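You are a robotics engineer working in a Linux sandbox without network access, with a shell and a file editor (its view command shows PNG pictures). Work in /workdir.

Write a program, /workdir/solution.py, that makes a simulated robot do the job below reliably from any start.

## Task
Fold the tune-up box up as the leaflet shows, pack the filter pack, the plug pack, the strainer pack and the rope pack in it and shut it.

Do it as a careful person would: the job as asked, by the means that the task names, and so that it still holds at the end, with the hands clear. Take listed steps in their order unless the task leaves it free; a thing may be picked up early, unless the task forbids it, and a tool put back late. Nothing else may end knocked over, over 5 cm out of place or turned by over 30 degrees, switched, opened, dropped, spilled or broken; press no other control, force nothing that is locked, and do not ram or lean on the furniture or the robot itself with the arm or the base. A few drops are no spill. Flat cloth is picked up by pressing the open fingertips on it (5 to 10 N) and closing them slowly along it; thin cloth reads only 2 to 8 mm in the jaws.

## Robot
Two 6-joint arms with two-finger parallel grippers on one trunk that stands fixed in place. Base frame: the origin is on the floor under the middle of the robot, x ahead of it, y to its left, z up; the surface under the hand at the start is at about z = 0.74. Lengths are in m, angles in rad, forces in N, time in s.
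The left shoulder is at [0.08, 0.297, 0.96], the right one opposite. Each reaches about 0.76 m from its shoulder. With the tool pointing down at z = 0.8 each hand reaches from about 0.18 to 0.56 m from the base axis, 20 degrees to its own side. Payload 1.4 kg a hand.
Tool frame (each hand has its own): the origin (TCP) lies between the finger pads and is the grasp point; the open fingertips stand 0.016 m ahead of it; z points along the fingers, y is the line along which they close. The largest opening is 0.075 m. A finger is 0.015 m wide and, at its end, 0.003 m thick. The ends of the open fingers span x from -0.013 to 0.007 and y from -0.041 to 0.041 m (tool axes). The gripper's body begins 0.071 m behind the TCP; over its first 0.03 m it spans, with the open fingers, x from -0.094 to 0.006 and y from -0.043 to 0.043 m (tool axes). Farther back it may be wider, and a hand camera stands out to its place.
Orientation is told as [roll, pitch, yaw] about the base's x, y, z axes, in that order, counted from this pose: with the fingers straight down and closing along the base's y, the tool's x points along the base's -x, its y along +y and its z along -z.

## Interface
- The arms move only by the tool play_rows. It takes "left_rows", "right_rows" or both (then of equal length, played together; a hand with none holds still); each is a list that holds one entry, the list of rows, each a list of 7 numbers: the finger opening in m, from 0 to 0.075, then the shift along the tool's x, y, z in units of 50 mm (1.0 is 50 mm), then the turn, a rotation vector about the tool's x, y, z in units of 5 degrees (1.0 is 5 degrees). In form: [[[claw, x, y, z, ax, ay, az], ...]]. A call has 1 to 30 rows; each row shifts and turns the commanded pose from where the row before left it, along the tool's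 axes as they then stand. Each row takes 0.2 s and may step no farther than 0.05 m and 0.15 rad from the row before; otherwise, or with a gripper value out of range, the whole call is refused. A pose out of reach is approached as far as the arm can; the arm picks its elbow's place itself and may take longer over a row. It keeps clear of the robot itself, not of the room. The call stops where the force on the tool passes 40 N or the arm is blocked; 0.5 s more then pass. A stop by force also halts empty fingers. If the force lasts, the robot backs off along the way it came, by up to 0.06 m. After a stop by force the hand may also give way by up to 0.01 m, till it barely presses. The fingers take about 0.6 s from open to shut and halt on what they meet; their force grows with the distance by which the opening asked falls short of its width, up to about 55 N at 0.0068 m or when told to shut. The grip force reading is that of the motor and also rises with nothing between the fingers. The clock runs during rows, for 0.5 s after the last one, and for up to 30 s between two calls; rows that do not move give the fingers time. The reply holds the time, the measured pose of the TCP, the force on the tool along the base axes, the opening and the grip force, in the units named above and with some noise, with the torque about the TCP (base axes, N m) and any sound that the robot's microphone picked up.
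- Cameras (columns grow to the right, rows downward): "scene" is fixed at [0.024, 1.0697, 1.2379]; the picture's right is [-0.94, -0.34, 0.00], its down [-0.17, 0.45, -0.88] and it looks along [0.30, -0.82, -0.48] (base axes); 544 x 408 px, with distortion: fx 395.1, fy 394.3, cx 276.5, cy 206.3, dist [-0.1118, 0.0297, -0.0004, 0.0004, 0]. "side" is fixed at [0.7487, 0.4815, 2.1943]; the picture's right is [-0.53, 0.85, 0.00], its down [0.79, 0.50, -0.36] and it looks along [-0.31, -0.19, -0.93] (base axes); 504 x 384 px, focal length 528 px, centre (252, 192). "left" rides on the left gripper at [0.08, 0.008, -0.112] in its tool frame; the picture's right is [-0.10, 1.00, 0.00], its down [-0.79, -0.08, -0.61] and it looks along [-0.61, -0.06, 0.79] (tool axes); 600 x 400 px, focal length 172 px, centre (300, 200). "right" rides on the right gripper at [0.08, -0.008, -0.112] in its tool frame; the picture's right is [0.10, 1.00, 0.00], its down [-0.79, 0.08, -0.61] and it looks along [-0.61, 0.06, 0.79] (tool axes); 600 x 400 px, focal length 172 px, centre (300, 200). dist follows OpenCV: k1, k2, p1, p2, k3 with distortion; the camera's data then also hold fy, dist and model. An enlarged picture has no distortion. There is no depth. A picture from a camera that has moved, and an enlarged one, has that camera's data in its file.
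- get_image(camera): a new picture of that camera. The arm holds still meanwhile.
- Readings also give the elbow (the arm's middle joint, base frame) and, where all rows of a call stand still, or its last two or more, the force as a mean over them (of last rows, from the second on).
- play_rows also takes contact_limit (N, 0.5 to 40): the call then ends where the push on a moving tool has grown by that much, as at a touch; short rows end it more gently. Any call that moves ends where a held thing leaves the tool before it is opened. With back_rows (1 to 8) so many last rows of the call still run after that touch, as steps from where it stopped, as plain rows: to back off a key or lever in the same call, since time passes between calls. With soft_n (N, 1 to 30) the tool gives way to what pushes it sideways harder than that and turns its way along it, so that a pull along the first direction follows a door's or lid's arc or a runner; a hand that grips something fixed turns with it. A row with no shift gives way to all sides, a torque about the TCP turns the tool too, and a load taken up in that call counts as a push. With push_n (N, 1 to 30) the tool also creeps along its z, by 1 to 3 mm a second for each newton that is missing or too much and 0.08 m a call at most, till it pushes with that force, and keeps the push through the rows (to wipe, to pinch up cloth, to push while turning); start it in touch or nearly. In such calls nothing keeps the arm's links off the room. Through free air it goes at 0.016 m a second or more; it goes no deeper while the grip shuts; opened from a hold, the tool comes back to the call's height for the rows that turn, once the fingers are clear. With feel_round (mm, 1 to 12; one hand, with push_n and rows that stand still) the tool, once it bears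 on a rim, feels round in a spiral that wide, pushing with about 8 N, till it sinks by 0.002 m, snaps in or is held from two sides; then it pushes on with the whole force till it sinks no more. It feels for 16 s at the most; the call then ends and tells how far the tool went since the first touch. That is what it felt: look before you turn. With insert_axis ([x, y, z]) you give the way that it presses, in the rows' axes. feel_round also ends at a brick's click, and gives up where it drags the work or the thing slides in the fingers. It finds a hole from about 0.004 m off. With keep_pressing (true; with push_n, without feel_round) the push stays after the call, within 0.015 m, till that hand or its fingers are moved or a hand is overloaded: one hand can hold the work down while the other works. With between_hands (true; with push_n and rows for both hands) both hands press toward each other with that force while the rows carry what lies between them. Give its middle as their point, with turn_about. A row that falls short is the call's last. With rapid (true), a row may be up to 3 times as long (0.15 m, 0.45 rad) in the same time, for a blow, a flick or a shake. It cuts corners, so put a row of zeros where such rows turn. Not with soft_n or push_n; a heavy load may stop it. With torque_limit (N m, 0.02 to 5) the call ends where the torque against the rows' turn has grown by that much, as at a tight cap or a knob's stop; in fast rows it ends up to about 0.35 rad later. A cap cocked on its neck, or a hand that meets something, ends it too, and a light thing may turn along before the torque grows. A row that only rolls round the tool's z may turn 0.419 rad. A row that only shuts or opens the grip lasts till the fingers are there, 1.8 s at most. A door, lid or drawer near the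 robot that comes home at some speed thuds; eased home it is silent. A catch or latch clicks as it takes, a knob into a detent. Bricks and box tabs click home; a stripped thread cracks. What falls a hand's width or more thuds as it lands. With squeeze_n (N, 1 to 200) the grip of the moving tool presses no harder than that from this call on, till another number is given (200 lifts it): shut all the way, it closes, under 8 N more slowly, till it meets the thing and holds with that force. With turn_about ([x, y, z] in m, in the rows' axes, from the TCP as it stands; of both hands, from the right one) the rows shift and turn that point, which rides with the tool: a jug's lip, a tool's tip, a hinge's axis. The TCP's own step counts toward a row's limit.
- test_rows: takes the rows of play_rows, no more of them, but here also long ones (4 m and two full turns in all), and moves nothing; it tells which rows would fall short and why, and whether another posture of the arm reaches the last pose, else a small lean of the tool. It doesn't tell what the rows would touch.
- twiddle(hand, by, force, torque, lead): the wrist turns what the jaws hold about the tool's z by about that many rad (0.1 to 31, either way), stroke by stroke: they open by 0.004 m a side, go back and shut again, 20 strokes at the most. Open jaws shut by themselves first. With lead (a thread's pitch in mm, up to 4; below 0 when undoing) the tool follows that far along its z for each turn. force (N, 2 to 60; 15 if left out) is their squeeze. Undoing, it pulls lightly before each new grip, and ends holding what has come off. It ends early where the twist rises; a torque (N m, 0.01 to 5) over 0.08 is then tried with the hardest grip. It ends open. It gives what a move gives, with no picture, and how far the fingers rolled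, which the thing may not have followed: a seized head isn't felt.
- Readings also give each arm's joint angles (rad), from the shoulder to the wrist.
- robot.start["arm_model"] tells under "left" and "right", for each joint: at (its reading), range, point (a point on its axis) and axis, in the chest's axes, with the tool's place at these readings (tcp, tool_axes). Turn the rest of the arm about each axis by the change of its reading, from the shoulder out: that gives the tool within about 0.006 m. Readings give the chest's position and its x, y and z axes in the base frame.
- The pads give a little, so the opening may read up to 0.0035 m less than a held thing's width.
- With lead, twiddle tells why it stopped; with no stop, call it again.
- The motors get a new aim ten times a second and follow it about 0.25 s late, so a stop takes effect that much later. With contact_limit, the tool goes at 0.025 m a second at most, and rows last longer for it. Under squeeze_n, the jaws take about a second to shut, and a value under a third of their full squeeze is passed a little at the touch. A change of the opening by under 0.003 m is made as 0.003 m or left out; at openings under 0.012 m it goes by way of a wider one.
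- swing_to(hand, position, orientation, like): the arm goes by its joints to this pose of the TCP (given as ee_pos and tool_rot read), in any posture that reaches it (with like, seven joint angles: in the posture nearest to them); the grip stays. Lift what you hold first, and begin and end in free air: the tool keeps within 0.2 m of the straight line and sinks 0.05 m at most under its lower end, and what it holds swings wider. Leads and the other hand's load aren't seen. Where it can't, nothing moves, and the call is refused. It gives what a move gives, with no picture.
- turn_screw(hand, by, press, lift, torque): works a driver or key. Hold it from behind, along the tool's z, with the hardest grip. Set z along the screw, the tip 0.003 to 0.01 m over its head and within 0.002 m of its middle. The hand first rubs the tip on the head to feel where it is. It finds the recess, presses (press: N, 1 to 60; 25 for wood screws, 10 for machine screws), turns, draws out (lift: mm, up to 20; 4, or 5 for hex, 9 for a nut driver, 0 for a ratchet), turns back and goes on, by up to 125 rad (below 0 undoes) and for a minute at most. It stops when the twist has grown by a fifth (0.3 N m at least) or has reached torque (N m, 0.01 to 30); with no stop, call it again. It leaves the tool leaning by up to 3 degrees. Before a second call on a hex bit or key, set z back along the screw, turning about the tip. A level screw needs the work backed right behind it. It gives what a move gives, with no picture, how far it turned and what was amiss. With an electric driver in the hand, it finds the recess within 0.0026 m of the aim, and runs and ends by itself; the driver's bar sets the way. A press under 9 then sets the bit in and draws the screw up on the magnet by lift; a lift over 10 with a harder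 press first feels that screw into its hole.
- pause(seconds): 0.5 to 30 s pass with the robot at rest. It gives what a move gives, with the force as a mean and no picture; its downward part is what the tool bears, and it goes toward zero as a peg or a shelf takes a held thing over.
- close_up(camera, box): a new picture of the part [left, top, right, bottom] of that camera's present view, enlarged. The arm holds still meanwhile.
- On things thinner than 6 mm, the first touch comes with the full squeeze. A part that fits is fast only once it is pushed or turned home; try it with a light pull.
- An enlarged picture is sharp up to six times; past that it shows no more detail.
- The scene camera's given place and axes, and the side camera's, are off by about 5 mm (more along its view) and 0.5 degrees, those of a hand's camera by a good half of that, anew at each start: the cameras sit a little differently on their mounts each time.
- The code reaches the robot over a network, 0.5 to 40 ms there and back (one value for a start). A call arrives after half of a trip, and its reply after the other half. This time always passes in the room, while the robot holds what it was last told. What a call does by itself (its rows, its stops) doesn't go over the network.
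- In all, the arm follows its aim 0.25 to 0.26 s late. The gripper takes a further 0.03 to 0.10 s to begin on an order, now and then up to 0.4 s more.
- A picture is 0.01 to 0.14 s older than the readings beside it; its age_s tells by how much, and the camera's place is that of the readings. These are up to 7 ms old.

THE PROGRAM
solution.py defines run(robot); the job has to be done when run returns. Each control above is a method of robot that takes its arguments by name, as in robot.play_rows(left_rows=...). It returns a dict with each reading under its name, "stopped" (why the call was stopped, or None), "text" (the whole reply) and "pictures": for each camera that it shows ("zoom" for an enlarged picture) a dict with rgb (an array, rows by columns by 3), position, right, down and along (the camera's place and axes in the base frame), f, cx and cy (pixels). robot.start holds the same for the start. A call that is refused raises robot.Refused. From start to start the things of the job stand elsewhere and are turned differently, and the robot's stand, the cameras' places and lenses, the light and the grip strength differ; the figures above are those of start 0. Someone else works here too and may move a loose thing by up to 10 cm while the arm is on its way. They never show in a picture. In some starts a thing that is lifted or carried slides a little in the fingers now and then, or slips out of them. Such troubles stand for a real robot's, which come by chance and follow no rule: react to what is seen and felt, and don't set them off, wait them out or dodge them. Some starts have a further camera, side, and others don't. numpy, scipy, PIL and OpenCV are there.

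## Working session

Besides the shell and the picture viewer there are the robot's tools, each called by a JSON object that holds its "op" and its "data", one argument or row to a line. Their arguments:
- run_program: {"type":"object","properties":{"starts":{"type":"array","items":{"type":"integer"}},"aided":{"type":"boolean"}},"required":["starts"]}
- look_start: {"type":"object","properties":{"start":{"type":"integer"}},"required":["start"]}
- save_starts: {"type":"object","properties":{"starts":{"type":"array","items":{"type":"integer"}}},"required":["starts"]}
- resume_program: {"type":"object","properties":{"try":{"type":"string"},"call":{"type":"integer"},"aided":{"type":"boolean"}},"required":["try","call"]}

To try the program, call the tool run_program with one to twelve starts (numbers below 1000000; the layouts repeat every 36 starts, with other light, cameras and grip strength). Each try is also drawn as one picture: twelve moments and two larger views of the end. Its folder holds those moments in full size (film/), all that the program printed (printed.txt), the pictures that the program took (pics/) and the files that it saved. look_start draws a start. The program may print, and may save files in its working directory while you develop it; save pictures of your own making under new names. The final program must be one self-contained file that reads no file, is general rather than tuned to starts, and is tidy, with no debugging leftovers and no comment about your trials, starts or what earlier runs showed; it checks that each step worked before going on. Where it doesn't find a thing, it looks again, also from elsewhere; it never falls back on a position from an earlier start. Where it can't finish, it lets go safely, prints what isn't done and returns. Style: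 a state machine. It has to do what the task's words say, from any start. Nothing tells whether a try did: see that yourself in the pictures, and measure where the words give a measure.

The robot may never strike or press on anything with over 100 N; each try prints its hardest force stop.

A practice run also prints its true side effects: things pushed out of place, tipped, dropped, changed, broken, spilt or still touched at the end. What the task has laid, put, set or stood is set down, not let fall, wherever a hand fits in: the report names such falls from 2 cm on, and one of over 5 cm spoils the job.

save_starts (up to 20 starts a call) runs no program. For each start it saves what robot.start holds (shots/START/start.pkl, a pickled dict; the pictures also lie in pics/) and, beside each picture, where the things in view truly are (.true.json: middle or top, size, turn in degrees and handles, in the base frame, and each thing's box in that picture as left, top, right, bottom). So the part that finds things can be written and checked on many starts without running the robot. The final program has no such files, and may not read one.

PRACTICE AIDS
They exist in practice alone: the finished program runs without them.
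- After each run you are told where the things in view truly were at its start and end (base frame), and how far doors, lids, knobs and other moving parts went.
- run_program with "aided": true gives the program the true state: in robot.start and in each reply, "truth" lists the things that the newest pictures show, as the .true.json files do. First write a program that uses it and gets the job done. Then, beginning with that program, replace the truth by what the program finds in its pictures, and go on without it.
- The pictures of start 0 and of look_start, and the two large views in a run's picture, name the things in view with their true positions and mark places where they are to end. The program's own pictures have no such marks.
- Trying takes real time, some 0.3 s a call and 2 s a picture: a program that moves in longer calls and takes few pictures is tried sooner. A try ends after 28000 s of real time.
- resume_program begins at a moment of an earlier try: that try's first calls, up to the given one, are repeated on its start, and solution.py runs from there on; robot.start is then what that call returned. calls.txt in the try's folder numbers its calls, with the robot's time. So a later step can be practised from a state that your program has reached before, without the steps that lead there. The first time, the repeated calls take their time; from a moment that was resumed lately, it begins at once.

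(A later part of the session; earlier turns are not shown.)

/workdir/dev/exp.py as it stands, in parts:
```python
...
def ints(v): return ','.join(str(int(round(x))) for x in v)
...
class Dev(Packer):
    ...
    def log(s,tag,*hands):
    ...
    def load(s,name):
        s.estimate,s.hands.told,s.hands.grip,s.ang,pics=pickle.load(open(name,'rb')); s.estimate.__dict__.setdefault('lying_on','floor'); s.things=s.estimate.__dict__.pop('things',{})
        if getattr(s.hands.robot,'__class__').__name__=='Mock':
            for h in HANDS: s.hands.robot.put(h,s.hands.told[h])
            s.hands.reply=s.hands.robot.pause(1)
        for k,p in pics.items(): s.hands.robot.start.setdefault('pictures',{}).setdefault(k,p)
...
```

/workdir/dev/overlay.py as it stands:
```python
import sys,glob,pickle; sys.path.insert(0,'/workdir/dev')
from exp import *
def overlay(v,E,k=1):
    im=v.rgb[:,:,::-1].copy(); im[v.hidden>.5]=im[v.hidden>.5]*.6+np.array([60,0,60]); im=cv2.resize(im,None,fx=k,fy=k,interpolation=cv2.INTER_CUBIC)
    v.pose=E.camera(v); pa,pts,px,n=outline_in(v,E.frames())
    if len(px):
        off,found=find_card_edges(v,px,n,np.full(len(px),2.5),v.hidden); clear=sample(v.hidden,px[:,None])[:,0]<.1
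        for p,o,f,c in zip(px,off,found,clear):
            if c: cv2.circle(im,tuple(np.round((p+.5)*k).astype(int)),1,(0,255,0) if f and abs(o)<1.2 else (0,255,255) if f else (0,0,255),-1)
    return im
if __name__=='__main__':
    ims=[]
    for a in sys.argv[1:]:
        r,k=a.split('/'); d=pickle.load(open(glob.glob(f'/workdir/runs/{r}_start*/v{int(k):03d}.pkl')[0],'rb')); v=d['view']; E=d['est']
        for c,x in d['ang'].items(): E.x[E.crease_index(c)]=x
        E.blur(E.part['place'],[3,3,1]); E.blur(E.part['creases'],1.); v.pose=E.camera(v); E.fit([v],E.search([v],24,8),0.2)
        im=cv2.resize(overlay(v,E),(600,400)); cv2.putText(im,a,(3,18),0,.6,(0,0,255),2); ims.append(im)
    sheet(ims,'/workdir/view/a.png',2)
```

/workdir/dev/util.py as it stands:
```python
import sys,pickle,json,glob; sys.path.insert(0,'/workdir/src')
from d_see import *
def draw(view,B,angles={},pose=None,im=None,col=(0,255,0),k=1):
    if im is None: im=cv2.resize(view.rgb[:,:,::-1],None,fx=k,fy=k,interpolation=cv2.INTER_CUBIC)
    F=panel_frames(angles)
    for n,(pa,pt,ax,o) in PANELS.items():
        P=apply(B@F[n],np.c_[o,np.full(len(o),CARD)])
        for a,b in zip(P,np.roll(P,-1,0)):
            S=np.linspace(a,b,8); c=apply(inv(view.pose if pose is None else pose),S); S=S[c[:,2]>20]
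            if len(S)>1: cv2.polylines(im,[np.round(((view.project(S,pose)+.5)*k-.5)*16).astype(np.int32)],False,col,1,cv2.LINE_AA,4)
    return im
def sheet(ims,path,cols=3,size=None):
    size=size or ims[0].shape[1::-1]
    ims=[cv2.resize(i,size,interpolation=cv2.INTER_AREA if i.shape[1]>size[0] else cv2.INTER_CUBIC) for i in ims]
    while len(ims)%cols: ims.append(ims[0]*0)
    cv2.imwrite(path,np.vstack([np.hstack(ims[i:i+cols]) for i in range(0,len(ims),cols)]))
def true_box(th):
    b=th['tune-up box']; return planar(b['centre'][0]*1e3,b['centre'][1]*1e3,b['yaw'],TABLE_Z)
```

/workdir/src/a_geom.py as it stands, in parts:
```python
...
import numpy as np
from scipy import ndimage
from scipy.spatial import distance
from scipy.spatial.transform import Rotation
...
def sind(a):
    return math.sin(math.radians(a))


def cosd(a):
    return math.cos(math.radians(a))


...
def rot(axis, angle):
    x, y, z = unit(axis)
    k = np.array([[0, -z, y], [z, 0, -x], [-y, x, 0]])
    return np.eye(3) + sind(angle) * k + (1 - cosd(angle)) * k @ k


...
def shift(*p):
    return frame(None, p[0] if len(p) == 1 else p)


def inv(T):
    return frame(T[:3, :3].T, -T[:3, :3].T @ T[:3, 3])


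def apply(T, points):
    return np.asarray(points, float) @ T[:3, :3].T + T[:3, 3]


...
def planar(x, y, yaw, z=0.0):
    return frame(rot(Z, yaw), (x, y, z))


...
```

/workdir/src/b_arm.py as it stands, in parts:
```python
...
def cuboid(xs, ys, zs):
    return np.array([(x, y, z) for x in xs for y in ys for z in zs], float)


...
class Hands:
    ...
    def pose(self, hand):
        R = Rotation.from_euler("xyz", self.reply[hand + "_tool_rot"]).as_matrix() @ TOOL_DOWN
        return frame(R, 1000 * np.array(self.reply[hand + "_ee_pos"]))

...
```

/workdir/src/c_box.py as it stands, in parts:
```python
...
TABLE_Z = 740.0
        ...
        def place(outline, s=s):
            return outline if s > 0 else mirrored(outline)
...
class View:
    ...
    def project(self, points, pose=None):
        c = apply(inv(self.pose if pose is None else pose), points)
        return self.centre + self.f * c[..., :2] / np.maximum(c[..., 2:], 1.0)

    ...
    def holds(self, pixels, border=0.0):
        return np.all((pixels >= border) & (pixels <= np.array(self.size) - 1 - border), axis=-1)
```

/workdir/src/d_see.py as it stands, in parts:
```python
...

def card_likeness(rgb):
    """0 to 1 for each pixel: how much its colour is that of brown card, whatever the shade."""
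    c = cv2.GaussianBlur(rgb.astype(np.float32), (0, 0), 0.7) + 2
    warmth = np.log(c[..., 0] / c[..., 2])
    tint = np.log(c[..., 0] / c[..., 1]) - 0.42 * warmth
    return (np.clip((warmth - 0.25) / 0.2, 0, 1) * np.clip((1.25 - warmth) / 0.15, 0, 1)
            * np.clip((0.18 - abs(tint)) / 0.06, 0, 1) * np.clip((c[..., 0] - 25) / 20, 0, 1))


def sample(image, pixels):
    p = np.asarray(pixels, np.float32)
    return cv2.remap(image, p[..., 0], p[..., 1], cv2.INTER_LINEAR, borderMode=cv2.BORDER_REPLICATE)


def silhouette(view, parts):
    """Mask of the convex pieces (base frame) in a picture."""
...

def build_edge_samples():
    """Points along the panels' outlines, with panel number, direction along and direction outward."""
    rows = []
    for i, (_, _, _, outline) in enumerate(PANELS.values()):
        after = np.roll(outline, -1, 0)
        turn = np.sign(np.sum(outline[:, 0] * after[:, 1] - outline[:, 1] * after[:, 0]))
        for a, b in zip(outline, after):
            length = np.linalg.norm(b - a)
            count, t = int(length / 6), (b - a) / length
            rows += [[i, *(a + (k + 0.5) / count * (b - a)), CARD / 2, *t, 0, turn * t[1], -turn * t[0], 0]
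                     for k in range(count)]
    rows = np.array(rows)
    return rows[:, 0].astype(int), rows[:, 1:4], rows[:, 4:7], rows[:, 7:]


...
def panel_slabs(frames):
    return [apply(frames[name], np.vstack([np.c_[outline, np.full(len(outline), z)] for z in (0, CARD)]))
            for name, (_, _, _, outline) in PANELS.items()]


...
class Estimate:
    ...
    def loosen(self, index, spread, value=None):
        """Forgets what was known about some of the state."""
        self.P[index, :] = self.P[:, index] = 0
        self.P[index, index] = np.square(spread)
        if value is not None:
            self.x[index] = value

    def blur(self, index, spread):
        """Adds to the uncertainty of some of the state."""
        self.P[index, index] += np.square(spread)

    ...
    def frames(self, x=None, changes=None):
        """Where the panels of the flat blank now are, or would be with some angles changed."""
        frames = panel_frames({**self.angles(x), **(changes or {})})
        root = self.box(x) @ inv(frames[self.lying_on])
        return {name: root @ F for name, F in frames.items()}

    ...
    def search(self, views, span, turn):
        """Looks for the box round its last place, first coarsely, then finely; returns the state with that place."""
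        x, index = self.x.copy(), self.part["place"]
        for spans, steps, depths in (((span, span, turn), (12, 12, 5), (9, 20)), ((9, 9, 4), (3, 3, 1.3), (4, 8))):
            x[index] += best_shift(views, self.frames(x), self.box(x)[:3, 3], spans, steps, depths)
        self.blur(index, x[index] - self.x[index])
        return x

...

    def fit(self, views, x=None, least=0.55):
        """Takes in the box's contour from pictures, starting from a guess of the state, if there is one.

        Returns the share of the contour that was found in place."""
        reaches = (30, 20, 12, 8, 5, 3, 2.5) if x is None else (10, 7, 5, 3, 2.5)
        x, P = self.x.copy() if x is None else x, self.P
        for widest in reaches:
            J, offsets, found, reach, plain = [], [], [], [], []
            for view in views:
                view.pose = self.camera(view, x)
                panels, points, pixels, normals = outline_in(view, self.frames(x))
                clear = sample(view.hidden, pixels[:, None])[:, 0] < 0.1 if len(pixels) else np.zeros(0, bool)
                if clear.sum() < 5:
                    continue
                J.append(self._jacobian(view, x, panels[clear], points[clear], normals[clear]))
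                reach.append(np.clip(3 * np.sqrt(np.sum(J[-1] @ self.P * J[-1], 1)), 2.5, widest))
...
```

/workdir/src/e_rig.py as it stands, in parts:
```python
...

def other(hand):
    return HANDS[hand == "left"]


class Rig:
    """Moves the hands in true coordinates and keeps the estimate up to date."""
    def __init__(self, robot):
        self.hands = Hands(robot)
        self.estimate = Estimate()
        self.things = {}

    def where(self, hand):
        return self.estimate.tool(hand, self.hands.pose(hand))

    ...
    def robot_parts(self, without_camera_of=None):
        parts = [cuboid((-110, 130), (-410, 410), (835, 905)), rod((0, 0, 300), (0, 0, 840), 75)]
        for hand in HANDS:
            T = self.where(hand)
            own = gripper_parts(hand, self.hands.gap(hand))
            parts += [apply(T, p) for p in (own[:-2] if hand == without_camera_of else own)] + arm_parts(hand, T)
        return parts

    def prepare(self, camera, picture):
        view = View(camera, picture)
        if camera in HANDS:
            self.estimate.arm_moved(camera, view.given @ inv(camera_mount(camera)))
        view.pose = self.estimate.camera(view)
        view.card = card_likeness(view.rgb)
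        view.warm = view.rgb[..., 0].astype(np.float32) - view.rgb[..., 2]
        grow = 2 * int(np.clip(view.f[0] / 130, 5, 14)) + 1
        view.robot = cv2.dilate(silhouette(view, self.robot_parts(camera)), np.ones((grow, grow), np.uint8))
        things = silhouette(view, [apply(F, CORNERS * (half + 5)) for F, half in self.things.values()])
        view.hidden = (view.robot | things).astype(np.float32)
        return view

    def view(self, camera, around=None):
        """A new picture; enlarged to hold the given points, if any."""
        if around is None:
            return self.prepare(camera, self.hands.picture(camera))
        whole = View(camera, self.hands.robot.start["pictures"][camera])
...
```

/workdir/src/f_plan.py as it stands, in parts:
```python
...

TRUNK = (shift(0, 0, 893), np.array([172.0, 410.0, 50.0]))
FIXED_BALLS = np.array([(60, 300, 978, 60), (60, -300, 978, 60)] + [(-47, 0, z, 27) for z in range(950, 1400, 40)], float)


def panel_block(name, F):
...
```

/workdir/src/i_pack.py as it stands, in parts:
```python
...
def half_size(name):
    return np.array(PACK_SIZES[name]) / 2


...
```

View /workdir/view/a.png

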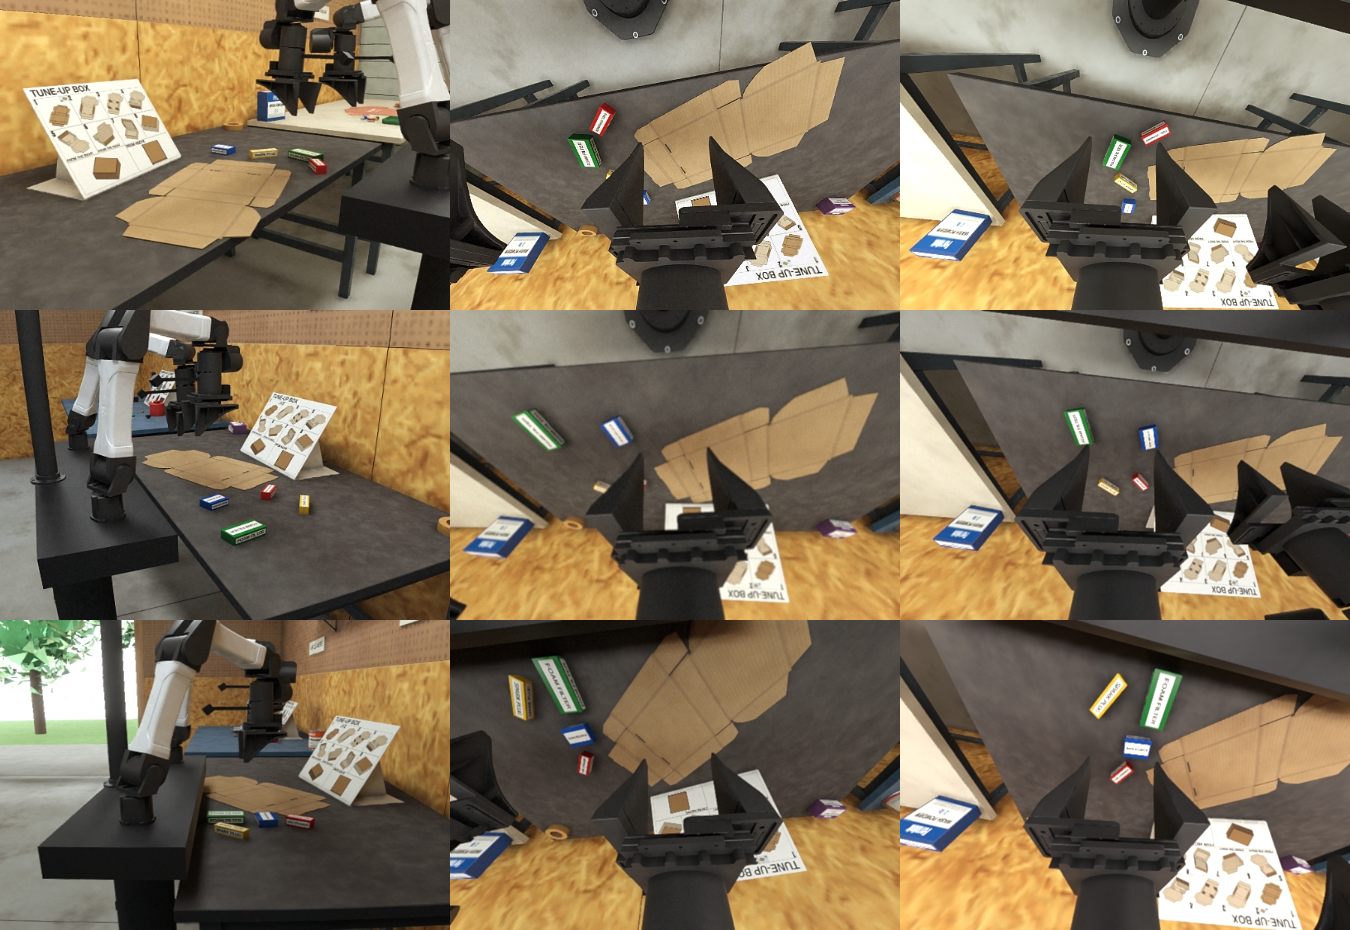

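```bash
cd /workdir; cat > dev/start_test.py <<'E'
import sys,pickle,json,time; sys.path.insert(0,'/workdir/dev')
from exp import *
class Still:
    def __init__(s,k): s.start=pickle.load(open(f'/workdir/shots/{k}/start.pkl','rb'))
def truth(k):
    th={}
    for c in ('side','right','left','scene'):
        f=f'/workdir/shots/{k}/pics/000_{c}.true.json'
        if os.path.exists(f): th.update({t['name']:t for t in json.load(open(f))['things']})
    return th
if __name__=='__main__':
  out={}
  for k in range(36):
    R=Rig(Still(k)); E=R.estimate; th=truth(k); b=th['tune-up box']; t=time.time()
    pics=R.hands.robot.start['pictures']
    E.loosen(E.part['place'],[20,20,3],[430,180,0])
    views={c:R.prepare(c,p) for c,p in pics.items() if c!='side'}
    x=E.search([views['scene']],260,50); E.loosen(E.part['place'],[20,20,3],x[E.part['place']])
    tr=np.array([b['centre'][0]*1e3,b['centre'][1]*1e3,b['yaw']]); e0=x[E.part['place']]-tr
    sh=[E.fit([views['scene']])]
    for h in HANDS: sh.append(E.fit([R.prepare(h,pics[h])]))
    print(k,'side' in pics,ints(e0),' '.join('%.2f'%s for s in sh),ints(E.x[E.part['place']]-tr),'%.0fs'%(time.time()-t))
    out[k]=E
  pickle.dump(out,open('/workdir/dev/start_est.pkl','wb'))
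E
python3 dev/start_test.py
```

```text
0 True -15,4,-1 0.99 0.98 1.00 -9,1,0 2s
1 True 3,-10,-1 0.97 0.99 0.97 6,-8,0 2s
2 True -7,-2,0 0.95 0.98 0.94 -6,-4,0 4s
3 True 2,1,1 0.98 0.99 0.98 4,-1,0 2s
4 True 3,5,0 0.92 0.76 1.00 5,-2,0 2s
5 True 4,1,0 0.98 1.00 0.99 6,-5,0 3s
6 True 1,14,0 1.00 1.00 0.99 2,4,0 2s
7 True -3,-5,-1 0.97 0.97 0.98 -1,-4,0 3s
8 True -7,-4,0 0.98 0.96 0.99 0,-1,0 2s
9 True 0,3,1 0.99 0.99 0.99 8,9,0 2s
10 True -3,-6,1 0.98 0.99 0.99 -3,-4,0 3s
11 True -8,-10,1 1.00 1.00 0.99 -2,-8,0 3s
12 True -12,11,0 1.00 0.99 0.97 -4,-4,0 2s
13 True -2,10,-1 0.99 0.99 0.97 -1,1,-1 3s
14 True -8,-5,-1 0.95 0.96 1.00 5,1,1 2s
15 True -10,9,0 1.00 0.99 0.94 -5,2,0 2s
16 True 8,-5,0 1.00 0.99 0.97 1,-2,0 2s
17 True -8,-8,-1 0.95 0.99 0.99 1,3,-1 3s
18 True -4,-2,1 1.00 0.99 0.98 -7,0,1 3s
19 True 7,0,1 0.94 1.00 1.00 5,-4,0 3s
20 True 1,13,-1 0.97 0.99 0.99 3,4,0 3s
21 True -2,-3,0 0.98 0.99 0.99 -4,-4,-1 3s
22 True -4,23,0 0.89 0.99 0.98 -2,2,0 3s
23 True 0,3,0 0.98 1.00 0.98 3,-4,0 3s
24 True 3,-13,-1 0.97 0.99 0.99 -1,-4,-1 3s
25 True -5,18,0 1.00 0.98 0.99 -3,7,1 2s
26 True 23,57,1 0.83 0.98 0.94 3,16,0 2s
27 True -6,14,1 0.98 0.99 1.00 4,-2,1 2s
28 True 9,11,0 0.93 0.98 0.94 9,4,0 3s
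29 True -6,17,1 0.98 0.98 0.99 5,5,1 4s
30 True 9,6,0 0.97 0.98 0.10 10,0,0 3s
31 True 5,13,1 0.99 0.99 0.99 3,-2,1 4s
32 True -9,3,-1 1.00 0.99 0.91 0,1,-1 3s
33 True -3,1,-1 1.00 0.96 0.98 0,2,0 2s
34 True 2,14,-1 0.99 0.98 0.98 3,7,0 3s
35 True -6,0,-1 0.95 1.00 0.98 0,-5,0 3s
```

```bash
cd /workdir; python3 - <<'E'
s=open('src/d_see.py').read()
s=s.replace("        self.blur(index, x[index] - self.x[index])\n","")
s=s.replace('''    def fit(self, views, x=None, least=0.55):
        """Takes in the box's contour from pictures, starting from a guess of the state, if there is one.

        Returns the share of the contour that was found in place."""
        reaches = (30, 20, 12, 8, 5, 3, 2.5) if x is None else (10, 7, 5, 3, 2.5)
        x, P = self.x.copy() if x is None else x, self.P
        for widest in reaches:
''','''    def fit(self, views, x, least=0.6):
        """Takes in the box's contour from pictures, starting from a guess of the state.

        Returns the share of the contour that was found in place."""
        P = self.P
        for widest in (18, 12, 8, 5, 3, 2.5):
''')
open('src/d_see.py','w').write(s)
s=open('dev/start_test.py').read()
s=s.replace("sh=[E.fit([views['scene']])]","sh=[E.fit([views['scene']],x)]").replace("for h in HANDS: sh.append(E.fit([R.prepare(h,pics[h])]))","for h in HANDS: v=R.prepare(h,pics[h]); sh.append(E.fit([v],E.search([v],70,10)))")
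s=s.replace("    print(k,'side'","    if min(sh)<.9: print(k,'side'")
open('dev/start_test.py','w').write(s)
E
python3 dev/start_test.py
cat > /tmp/t.py <<'E'
import sys; sys.path.insert(0,'/workdir/dev')
from start_test import *
ES=pickle.load(open('/workdir/dev/start_est.pkl','rb')); st={n:[] for n in [*PACK_SIZES,'card','table']}
for k in range(36):
    R=Rig(Still(k)); R.estimate=ES[k]; th=truth(k)
    for c in ('scene','left','right'):
        v=R.prepare(c,R.hands.robot.start['pictures'][c]); hsv=cv2.cvtColor(v.rgb.astype(np.float32)/255,cv2.COLOR_RGB2HSV)
        m=(silhouette(v,panel_slabs(R.estimate.frames()))>0)&(v.card>.8); st['card'].append(np.median(hsv[m],0))
        for n in PACK_SIZES:
            t=th[n+' pack']; F=planar(t['centre'][0]*1e3,t['centre'][1]*1e3,t['yaw'],t['centre'][2]*1e3)
            m=(silhouette(v,[apply(F,CORNERS*half_size(n))])>0)
            if m.sum()<150 or v.hidden[m].mean()>.05: continue
            p=hsv[m]; p=p[p[:,1]>=np.percentile(p[:,1],70)]; p[:,0]=(p[:,0]+60)%360-60; st[n].append(np.median(p,0))
for n,a in st.items():
    if a: print(n,len(a),(np.percentile(a,[0,5,50,95,100],axis=0).T*[[1],[100],[100]]).round().astype(int).tolist())
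print([ (t['name'],t.get('centre'),t.get('size'),t.get('yaw')) for t in truth(21).values() if 'tune' not in t['name'] and 'pack' not in t['name']])
E
python3 /tmp/t.py
```

```text
4 True 3,5,0 0.92 0.77 1.00 5,-2,0 3s
22 True -4,23,0 0.89 0.99 0.98 -2,2,0 2s
26 True 23,57,1 0.83 0.98 0.93 3,16,0 3s
30 True 9,6,0 0.97 0.98 0.11 10,0,0 4s
rope 61 [[217, 218, 220, 226, 227], [39, 44, 73, 83, 87], [15, 20, 36, 58, 76]]
plug 71 [[32, 37, 41, 46, 48], [50, 53, 66, 80, 84], [29, 32, 47, 71, 95]]
filter 94 [[85, 109, 125, 133, 138], [27, 41, 63, 71, 74], [13, 16, 38, 54, 61]]
strainer 78 [[0, 1, 3, 7, 10], [44, 56, 79, 87, 89], [20, 24, 41, 65, 75]]
card 108 [[30, 31, 33, 36, 39], [35, 38, 44, 49, 52], [46, 55, 64, 78, 90]]
[]
```

```bash
cd /workdir; cat > /tmp/t.py <<'E'
import sys; sys.path.insert(0,'/workdir/dev')
from start_test import *
from overlay import overlay
ES=pickle.load(open('/workdir/dev/start_est.pkl','rb')); ims=[]
for k,c in ((30,'right'),(4,'left')):
    R=Rig(Still(k)); R.estimate=ES[k]; v=R.prepare(c,R.hands.robot.start['pictures'][c]); ims+=[overlay(v,ES[k]),cv2.cvtColor((v.card*255).astype(np.uint8),cv2.COLOR_GRAY2BGR)]
sheet(ims,'/workdir/view/a.png',2)
E
python3 /tmp/t.py; grep -l -i leaflet shots/*/pics/*.true.json start0/pics/*.json | head -3; grep -h -o -i '"name": "[^"]*"' shots/*/pics/*.true.json | sort | uniq -c | grep -v "tune-up"
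```

```text
shots/23/pics/000_left.true.json
shots/23/pics/000_right.true.json
shots/23/pics/000_scene.true.json
      4 "name": "box folding leaflet"
    144 "name": "filter pack"
    144 "name": "plug pack"
    144 "name": "rope pack"
    144 "name": "strainer pack"
```

View /workdir/view/a.png

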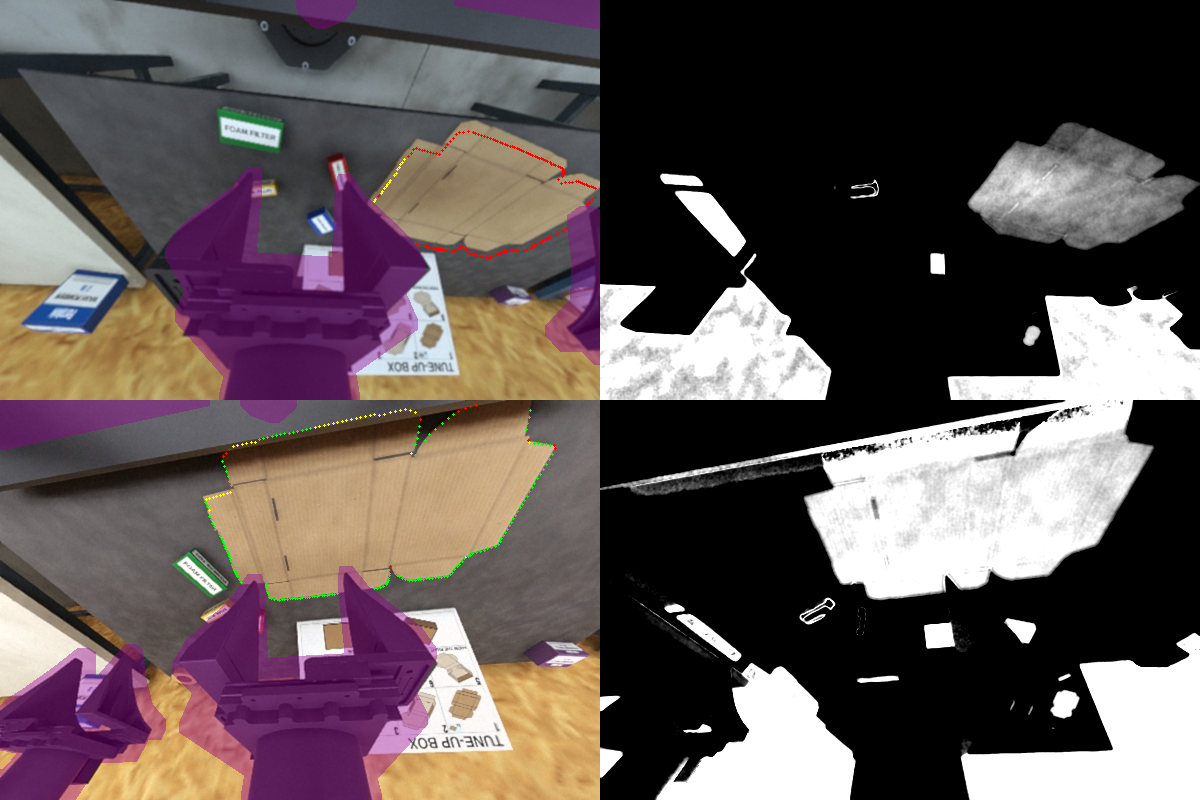

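```bash
cd /workdir; grep -h -A22 "box folding leaflet" shots/23/pics/000_scene.true.json | tr -d ' \n' | cut -c1-260; echo; cat > /tmp/t.py <<'E'
import sys; sys.path.insert(0,'/workdir/dev')
from start_test import *
ES=pickle.load(open('/workdir/dev/start_est.pkl','rb')); rows=[]
for k in range(36):
    R=Rig(Still(k)); R.estimate=ES[k]
    for c in ('scene','left','right'):
        v=R.prepare(c,R.hands.robot.start['pictures'][c]); rgb=cv2.GaussianBlur(v.rgb.astype(np.float32),(0,0),1.5)+2
        m=(cv2.erode(silhouette(v,panel_slabs(R.estimate.frames())),np.ones((7,7)))>0)&(v.hidden<.1); card=np.median(np.log(rgb[m]/rgb[m][:,1:2]),0)
        px=v.project(cuboid(np.arange(360,700,10),np.arange(-420,500,10),(740,))); px=px[v.holds(px)&(sample(v.hidden,px[:,None])[:,0]<.1)]
        p=sample(rgb,px[:,None])[:,0]; p=p[p[:,0]<=np.percentile(p[:,0],50)]; tab=np.median(np.log(p/p[:,1:2]),0)
        rows.append([k,card[0],-card[2],tab[0],-tab[2],card[0]-tab[0],tab[2]-card[2],np.median(p[:,1])/100,np.median(rgb[m][:,1])/100])
a=np.array(rows); np.set_printoptions(precision=2); print(np.percentile(a[:,1:],[0,5,50,95,100],axis=0)); print(a[a[:,0]==30])
for r in ('085','090'):
  for f in sorted(glob.glob(f'/workdir/runs/{r}_start21/v*.pkl'))[::9] if (glob:=__import__('glob')) else 0:
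    d=pickle.load(open(f,'rb')); v=d['view']; rgb=v.rgb.astype(np.float32)+2; m=(cv2.erode(silhouette(v,panel_slabs(d['est'].frames())),np.ones((7,7)))>0)&(v.hidden<.1)
    print(v.name[0],np.median(np.log(rgb[m]/rgb[m][:,1:2]),0)[::2],end='; ')
E
python3 /tmp/t.py
```

```text
{"time_s":0.0,"things":[{"name":"tune-upbox","centre":[0.415,0.18,0.741],"size":[0.193,0.173,0.003],"yaw":-14.0,"tilt":0,"foot_top_z":[0.74,0.743],"box":[185,205,293,263]},{"name":"filterpack","centre":[0.231,-0.087,0.753],"size":[0.1,0.052,0.026],"yaw":-91.0,

[[ 0.11  0.24 -0.02 -0.03  0.07  0.23  0.52  0.96]
 [ 0.16  0.3   0.05  0.03  0.08  0.24  0.55  1.13]
 [ 0.22  0.36  0.11  0.1   0.11  0.27  0.72  1.34]
 [ 0.27  0.42  0.15  0.15  0.15  0.29  0.89  1.62]
 [ 0.3   0.44  0.17  0.18  0.17  0.3   1.04  1.88]]
[[30.    0.19  0.3   0.06  0.03  0.13  0.27  0.79  1.42]
 [30.    0.17  0.29  0.04  0.02  0.12  0.27  0.72  1.35]
 [30.    0.11  0.24 -0.02 -0.03  0.13  0.27  0.75  1.39]]
l [ 0.22 -0.36]; l [ 0.23 -0.36]; l [ 0.23 -0.37]; l [ 0.25 -0.37]; r [ 0.2  -0.34]; r [ 0.22 -0.36]; s [ 0.14 -0.32]; s [ 0.14 -0.32]; l [ 0.25 -0.37]; s [ 0.15 -0.32]; s [ 0.14 -0.32]; s [ 0.17 -0.33]; s [ 0.17 -0.34]; s [ 0.18 -0.33]; 
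```

```bash
cd /workdir; python3 - <<'E'
s=open('src/d_see.py').read()
s=s.replace('''def card_likeness(rgb):''','''PACK_HUES = {"rope": (200, 245), "plug": (39, 62), "filter": (85, 165), "strainer": (-15, 14)}
TABLE_TINT = np.exp([0.11, 0.0, -0.10])


def colour_gains(view):
    """Factors that take out a camera's colour cast, judged by the dark table ahead of the robot."""
    pixels = view.project(cuboid(range(360, 700, 10), range(-420, 500, 10), (TABLE_Z,)))[:, None]
    pixels = pixels[view.holds(pixels[:, 0]) & (sample(view.hidden, pixels)[:, 0] < 0.1)]
    if len(pixels) < 50:
        return np.ones(3)
    colours = sample(cv2.GaussianBlur(view.rgb.astype(np.float32), (0, 0), 1.5), pixels)[:, 0] + 2
    colours = colours[colours[:, 0] <= np.median(colours[:, 0])]
    return TABLE_TINT / np.median(colours / colours[:, 1:2], axis=0)


def card_likeness(rgb):''')
s=s.replace('''def build_edge_samples():''','''def colour_mask(view, name):
    """The pixels that have the colour of a pack, or the white of the leaflet."""
    smooth = cv2.GaussianBlur(view.rgb.astype(np.float32) / 255, (0, 0), 0.6)
    hue, strength, light = cv2.cvtColor(smooth, cv2.COLOR_RGB2HSV).transpose(2, 0, 1)
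    if name == "leaflet":
        mask = (strength < 0.2) & (light > 0.62)
    else:
        low, high = PACK_HUES[name]
        mask = ((hue - low) % 360 < high - low) & (strength > {"plug": 0.56, "strainer": 0.45}.get(name, 0.33)) & (light > 0.08)
    return (mask & (view.robot == 0)).astype(np.uint8)


def blobs(mask, joined, least):
    """The convex outlines of the largest patches of a mask; patches nearer than some pixels count as one."""
    labels, _ = ndimage.label(cv2.dilate(mask, np.ones((joined, joined), np.uint8)))
    areas = np.bincount((labels * mask).ravel())[1:]
    return [cv2.convexHull(np.argwhere((labels == i + 1) & (mask > 0))[:, ::-1].astype(np.int32))[:, 0].astype(float)
            for i in np.argsort(-areas)[:6] if areas[i] >= least]


def fit_cuboid(view, outline, half, pose_of, guesses, hidden):
    """Fits a cuboid, whose pose is a function of some numbers, to a convex outline that may be cut short.

    Returns the pose, the misfit in mm and the share of the outline that was in plain view."""
    ways = np.array([(cosd(a), sind(a)) for a in range(0, 360, 10)])
    extent = outline @ ways.T
    beyond = outline[extent.argmax(0)] + 2.5 * ways
    plain = view.holds(beyond) & (sample(cv2.dilate(hidden, np.ones((5, 5), np.uint8)), beyond[:, None])[:, 0] == 0)

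    def misfit(p):
        F = pose_of(p)
        over = (view.project(apply(F, CORNERS * half)) @ ways.T).max(0) - extent.max(0) - 0.5
        scale = max(apply(inv(view.pose), F[:3, 3])[2], 50.0) / view.f[0]
        return scale * np.where(plain, over, np.minimum(over, 0.03 * over))

    result = min((optimize.least_squares(misfit, p, loss="soft_l1", f_scale=2.0, max_nfev=30) for p in guesses),
                 key=lambda r: r.cost)
    return pose_of(result.x), math.sqrt(np.sum(result.fun ** 2) / max(plain.sum(), 1)), plain.mean()


def table_edge(views, inward, offsets, alongs):
    """The line (inward normal, offset) on the table's level where brightness jumps in the views from above the table."""
    best = 0.35, (inward, offsets[0])
    for normal in (rot(Z, turn) @ inward for turn in np.arange(-3, 3.1, 0.75)):
        points = offsets[:, None, None] * normal + alongs[None, :, None] * np.cross(Z, normal) + TABLE_Z * Z
        jump, seen = np.zeros(len(offsets)), np.zeros(len(offsets))
        for view in views:
            pixels = [view.project(points + side * normal) for side in (4, -4)]
            clear = np.all([view.holds(p) & (sample(view.hidden + view.card, p) < 0.3) for p in pixels], axis=0)
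            clear &= (np.linalg.norm(pixels[0] - pixels[1], axis=2) > 2) & (offsets < view.pose[:3, 3] @ normal + 30)[:, None]
            inner, outer = (np.log(sample(view.rgb[..., 1].astype(np.float32), p) + 10) for p in pixels)
            jump += np.sum(clear * np.clip(np.abs(outer - inner) / 0.3, 0, 1), axis=1)
            seen += clear.sum(1)
        scores = ndimage.gaussian_filter1d(jump / (seen + 15), 1.0)
        best = max(best, (scores.max(), (normal, offsets[scores.argmax()])), key=lambda option: option[0])
    return best[1]


def build_edge_samples():''')
open('src/d_see.py','w').write(s)
s=open('src/a_geom.py').read()
s=s.replace("from scipy import ndimage\n","from scipy import ndimage, optimize\n")
open('src/a_geom.py','w').write(s)
s=open('src/e_rig.py').read()
s=s.replace("        self.things = {}\n","        self.things = {}\n        self.gains = {}\n")
s=s.replace('''        view.card = card_likeness(view.rgb)
        view.warm = view.rgb[..., 0].astype(np.float32) - view.rgb[..., 2]
''','')
s=s.replace('''        view.hidden = (view.robot | things).astype(np.float32)
''','''        view.hidden = (view.robot | things).astype(np.float32)
        if camera not in self.gains:
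            self.gains[camera] = colour_gains(view)
        view.rgb = np.clip(view.rgb * self.gains[camera], 0, 255).astype(np.uint8)
        view.card = card_likeness(view.rgb)
        view.warm = view.rgb[..., 0].astype(np.float32) - view.rgb[..., 2]
''')
s=s.replace("cuboid((-110, 130), (-410, 410), (835, 905))","apply(TRUNK[0], CORNERS * TRUNK[1])")
s=s.replace('''def other(hand):''','''TRUNK = (shift(0, 0, 893), np.array([172.0, 410.0, 50.0]))


def other(hand):''')
open('src/e_rig.py','w').write(s)
s=open('src/f_plan.py').read()
s=s.replace("TRUNK = (shift(0, 0, 893), np.array([172.0, 410.0, 50.0]))\n","")
open('src/f_plan.py','w').write(s)
E
python3 dev/start_test.py
cat > /tmp/t.py <<'E'
import sys; sys.path.insert(0,'/workdir/dev')
from start_test import *
from overlay import overlay
ES=pickle.load(open('/workdir/dev/start_est.pkl','rb')); ims=[]
print(truth(23)['box folding leaflet'])
for k in (4,23,26):
    R=Rig(Still(k)); R.estimate=ES[k]
    for c in ('scene','left','right'):
        v=R.prepare(c,R.hands.robot.start['pictures'][c]); im=overlay(v,ES[k]).copy()
        for n,col in (('leaflet',(255,255,0)),('rope',(255,0,0)),('plug',(0,255,255)),('filter',(0,255,0)),('strainer',(0,0,255))):
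            for b in blobs(colour_mask(v,n),5,300 if n=='leaflet' else 10): cv2.polylines(im,[b.astype(np.int32)],True,col,1)
        ims.append(cv2.resize(im,(500,345),interpolation=cv2.INTER_AREA))
sheet(ims,'/workdir/view/a.png',3)
E
python3 /tmp/t.py
```

```text
26 True 23,57,1 0.86 0.98 0.96 3,17,0 3s
{'name': 'box folding leaflet', 'centre': [0.724, 0.009, 0.873], 'size': [0.42, 0.193, 0.265], 'yaw': -102.0, 'tilt': 0, 'foot_top_z': [0.74, 1.005], 'box': [52, 76, 216, 234]}
```

View /workdir/view/a.png

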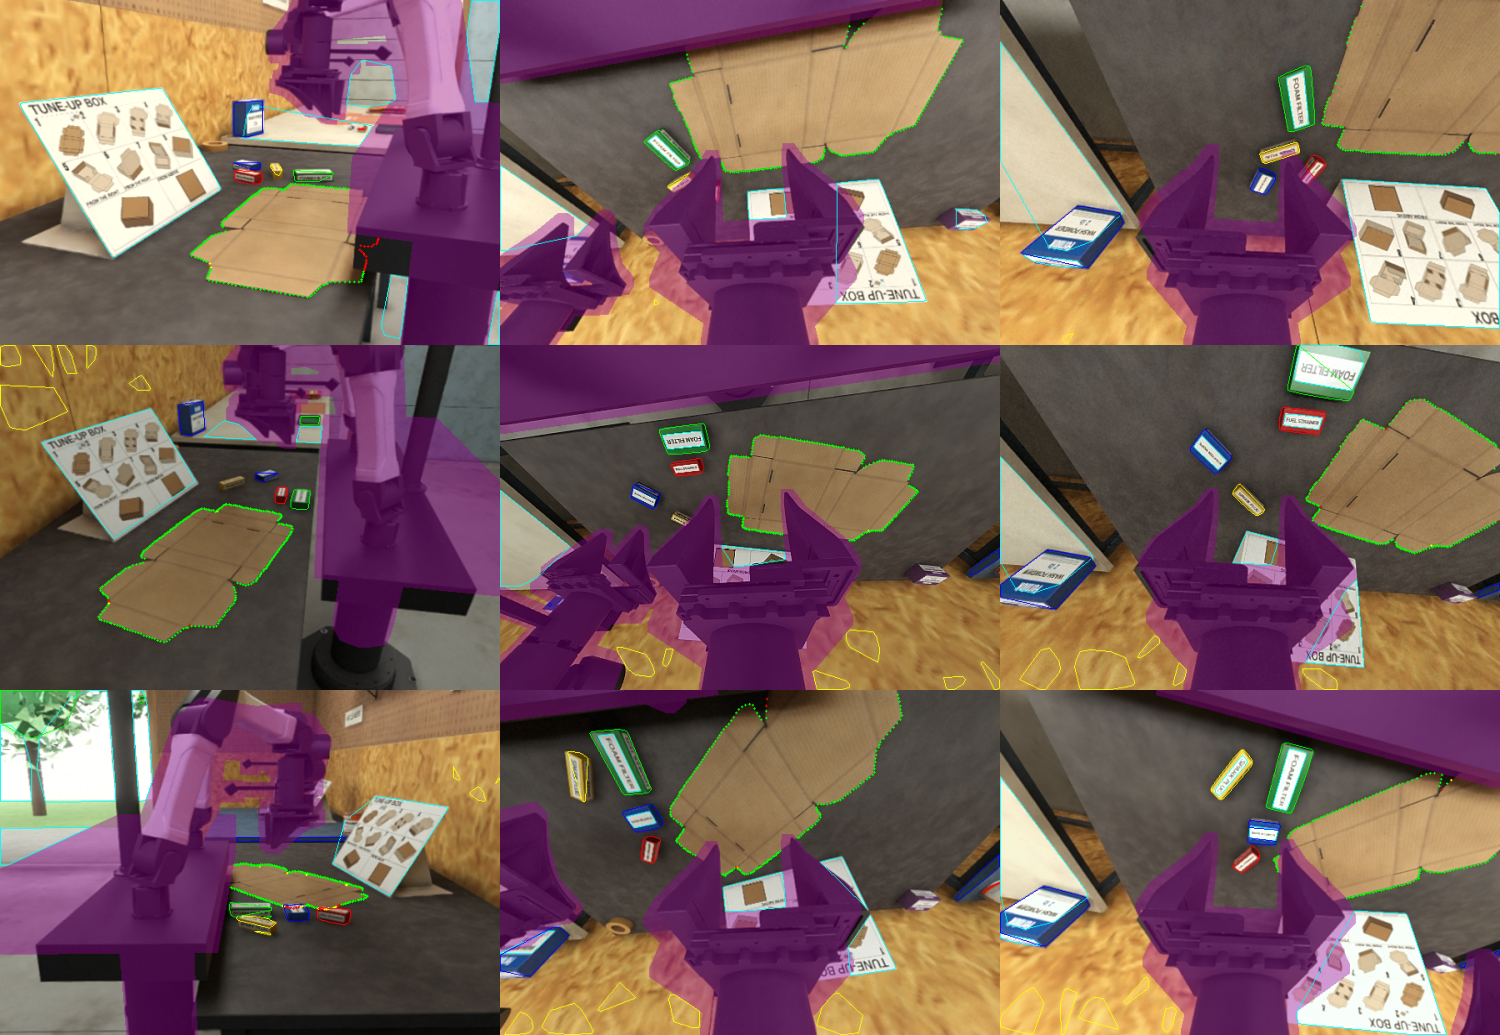

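```bash
cd /workdir; cat > /tmp/t.py <<'E'
import sys; sys.path.insert(0,'/workdir/dev')
from start_test import *
ES=pickle.load(open('/workdir/dev/start_est.pkl','rb')); ims=[]
for k,c in ((23,'scene'),(14,'scene'),(26,'scene'),(4,'left'),(26,'left'),(4,'side')):
    R=Rig(Still(k)); R.estimate=ES[k]; v=R.prepare(c,R.hands.robot.start['pictures'][c]); im=(255*(v.rgb[:,:,::-1]/255.)**.5).astype(np.uint8).copy()
    for box,col in ((((-110,130),(-410,410),(835,905)),(0,255,0)),(((-110,172),(-410,410),(843,905)),(0,0,255))):
        C=cuboid(*box)
        for i,j in itertools.combinations(range(8),2):
            if np.sum(C[i]!=C[j])==1:
                S=np.linspace(C[i],C[j],30); S=S[apply(inv(v.pose),S)[:,2]>30]
                if len(S)>1: cv2.polylines(im,[v.project(S).astype(np.int32)],False,col,1)
    ims.append(cv2.resize(im,(500,375))); print(k,R.hands.robot.start['chest position'],v.pose[:3,3])
sheet(ims,'/workdir/view/a.png',3)
E
python3 /tmp/t.py
```

```text
23 [-0.0002, 0.0, 0.9599] [ 189.5  947.5 1265.3]
14 [-0.0, -0.0, 0.9599] [  -34.2 -1085.1  1225.5]
26 [-0.0001, 0.0, 0.96] [  223.7 -1036.5  1137.7]
4 [0.0, -0.0, 0.96] [ 188.4   66.  1081.1]
26 [-0.0001, 0.0, 0.96] [ 235.8  265.2 1118.2]
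4 [0.0, -0.0, 0.96] [ 171.5  -18.1 1807.1]
```

View /workdir/view/a.png

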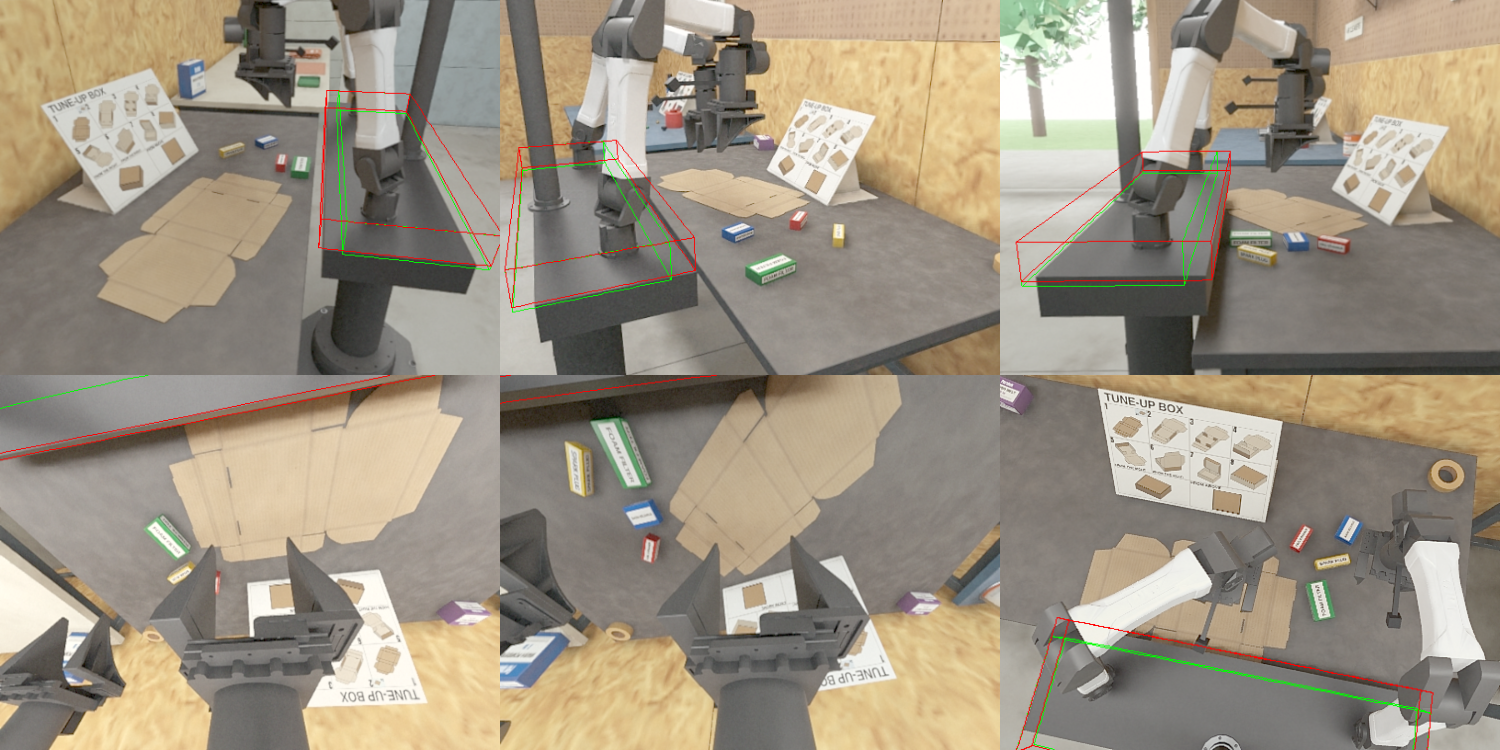

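```bash
cd /workdir; cat > /tmp/t.py <<'E'
import sys; sys.path.insert(0,'/workdir/dev')
from start_test import *
ES=pickle.load(open('/workdir/dev/start_est.pkl','rb')); V={}
for k in (14,26,23):
    R=Rig(Still(k)); R.estimate=ES[k]; V[k]=R.prepare('scene',R.hands.robot.start['pictures']['scene'])
for a,b in (((35,313),(38,277)),((196,272),(205,277)),((41,342),(40,316)),((197,305),(203,316))):
    a=np.array(a)*V[14].size[0]/500; b=np.array(b)*V[26].size[0]/500
    r=optimize.least_squares(lambda p:np.r_[V[14].project(p)-a,V[26].project(p)-b],[60,-400,850]); print(r.x,r.fun)
    print('  in 23:',V[23].project(r.x*(1,-1,1))*500/V[23].size[0])
E
python3 /tmp/t.py
```

```text
[ -78.7 -428.8  848.5] [-0.2 -7.5 -1.4  7.1]
  in 23: [475.3 269.2]
[ 163.9 -440.2  860.2] [ 0.  -1.7 -0.3  1.5]
  in 23: [323.8 251.6]
[ -77.3 -436.2  796.3] [-0.2 -3.4 -0.6  3.2]
  in 23: [466.9 295.8]
[ 160.6 -450.4  804.7] [-0.  -1.9 -0.3  1.6]
  in 23: [322.9 280.8]
```

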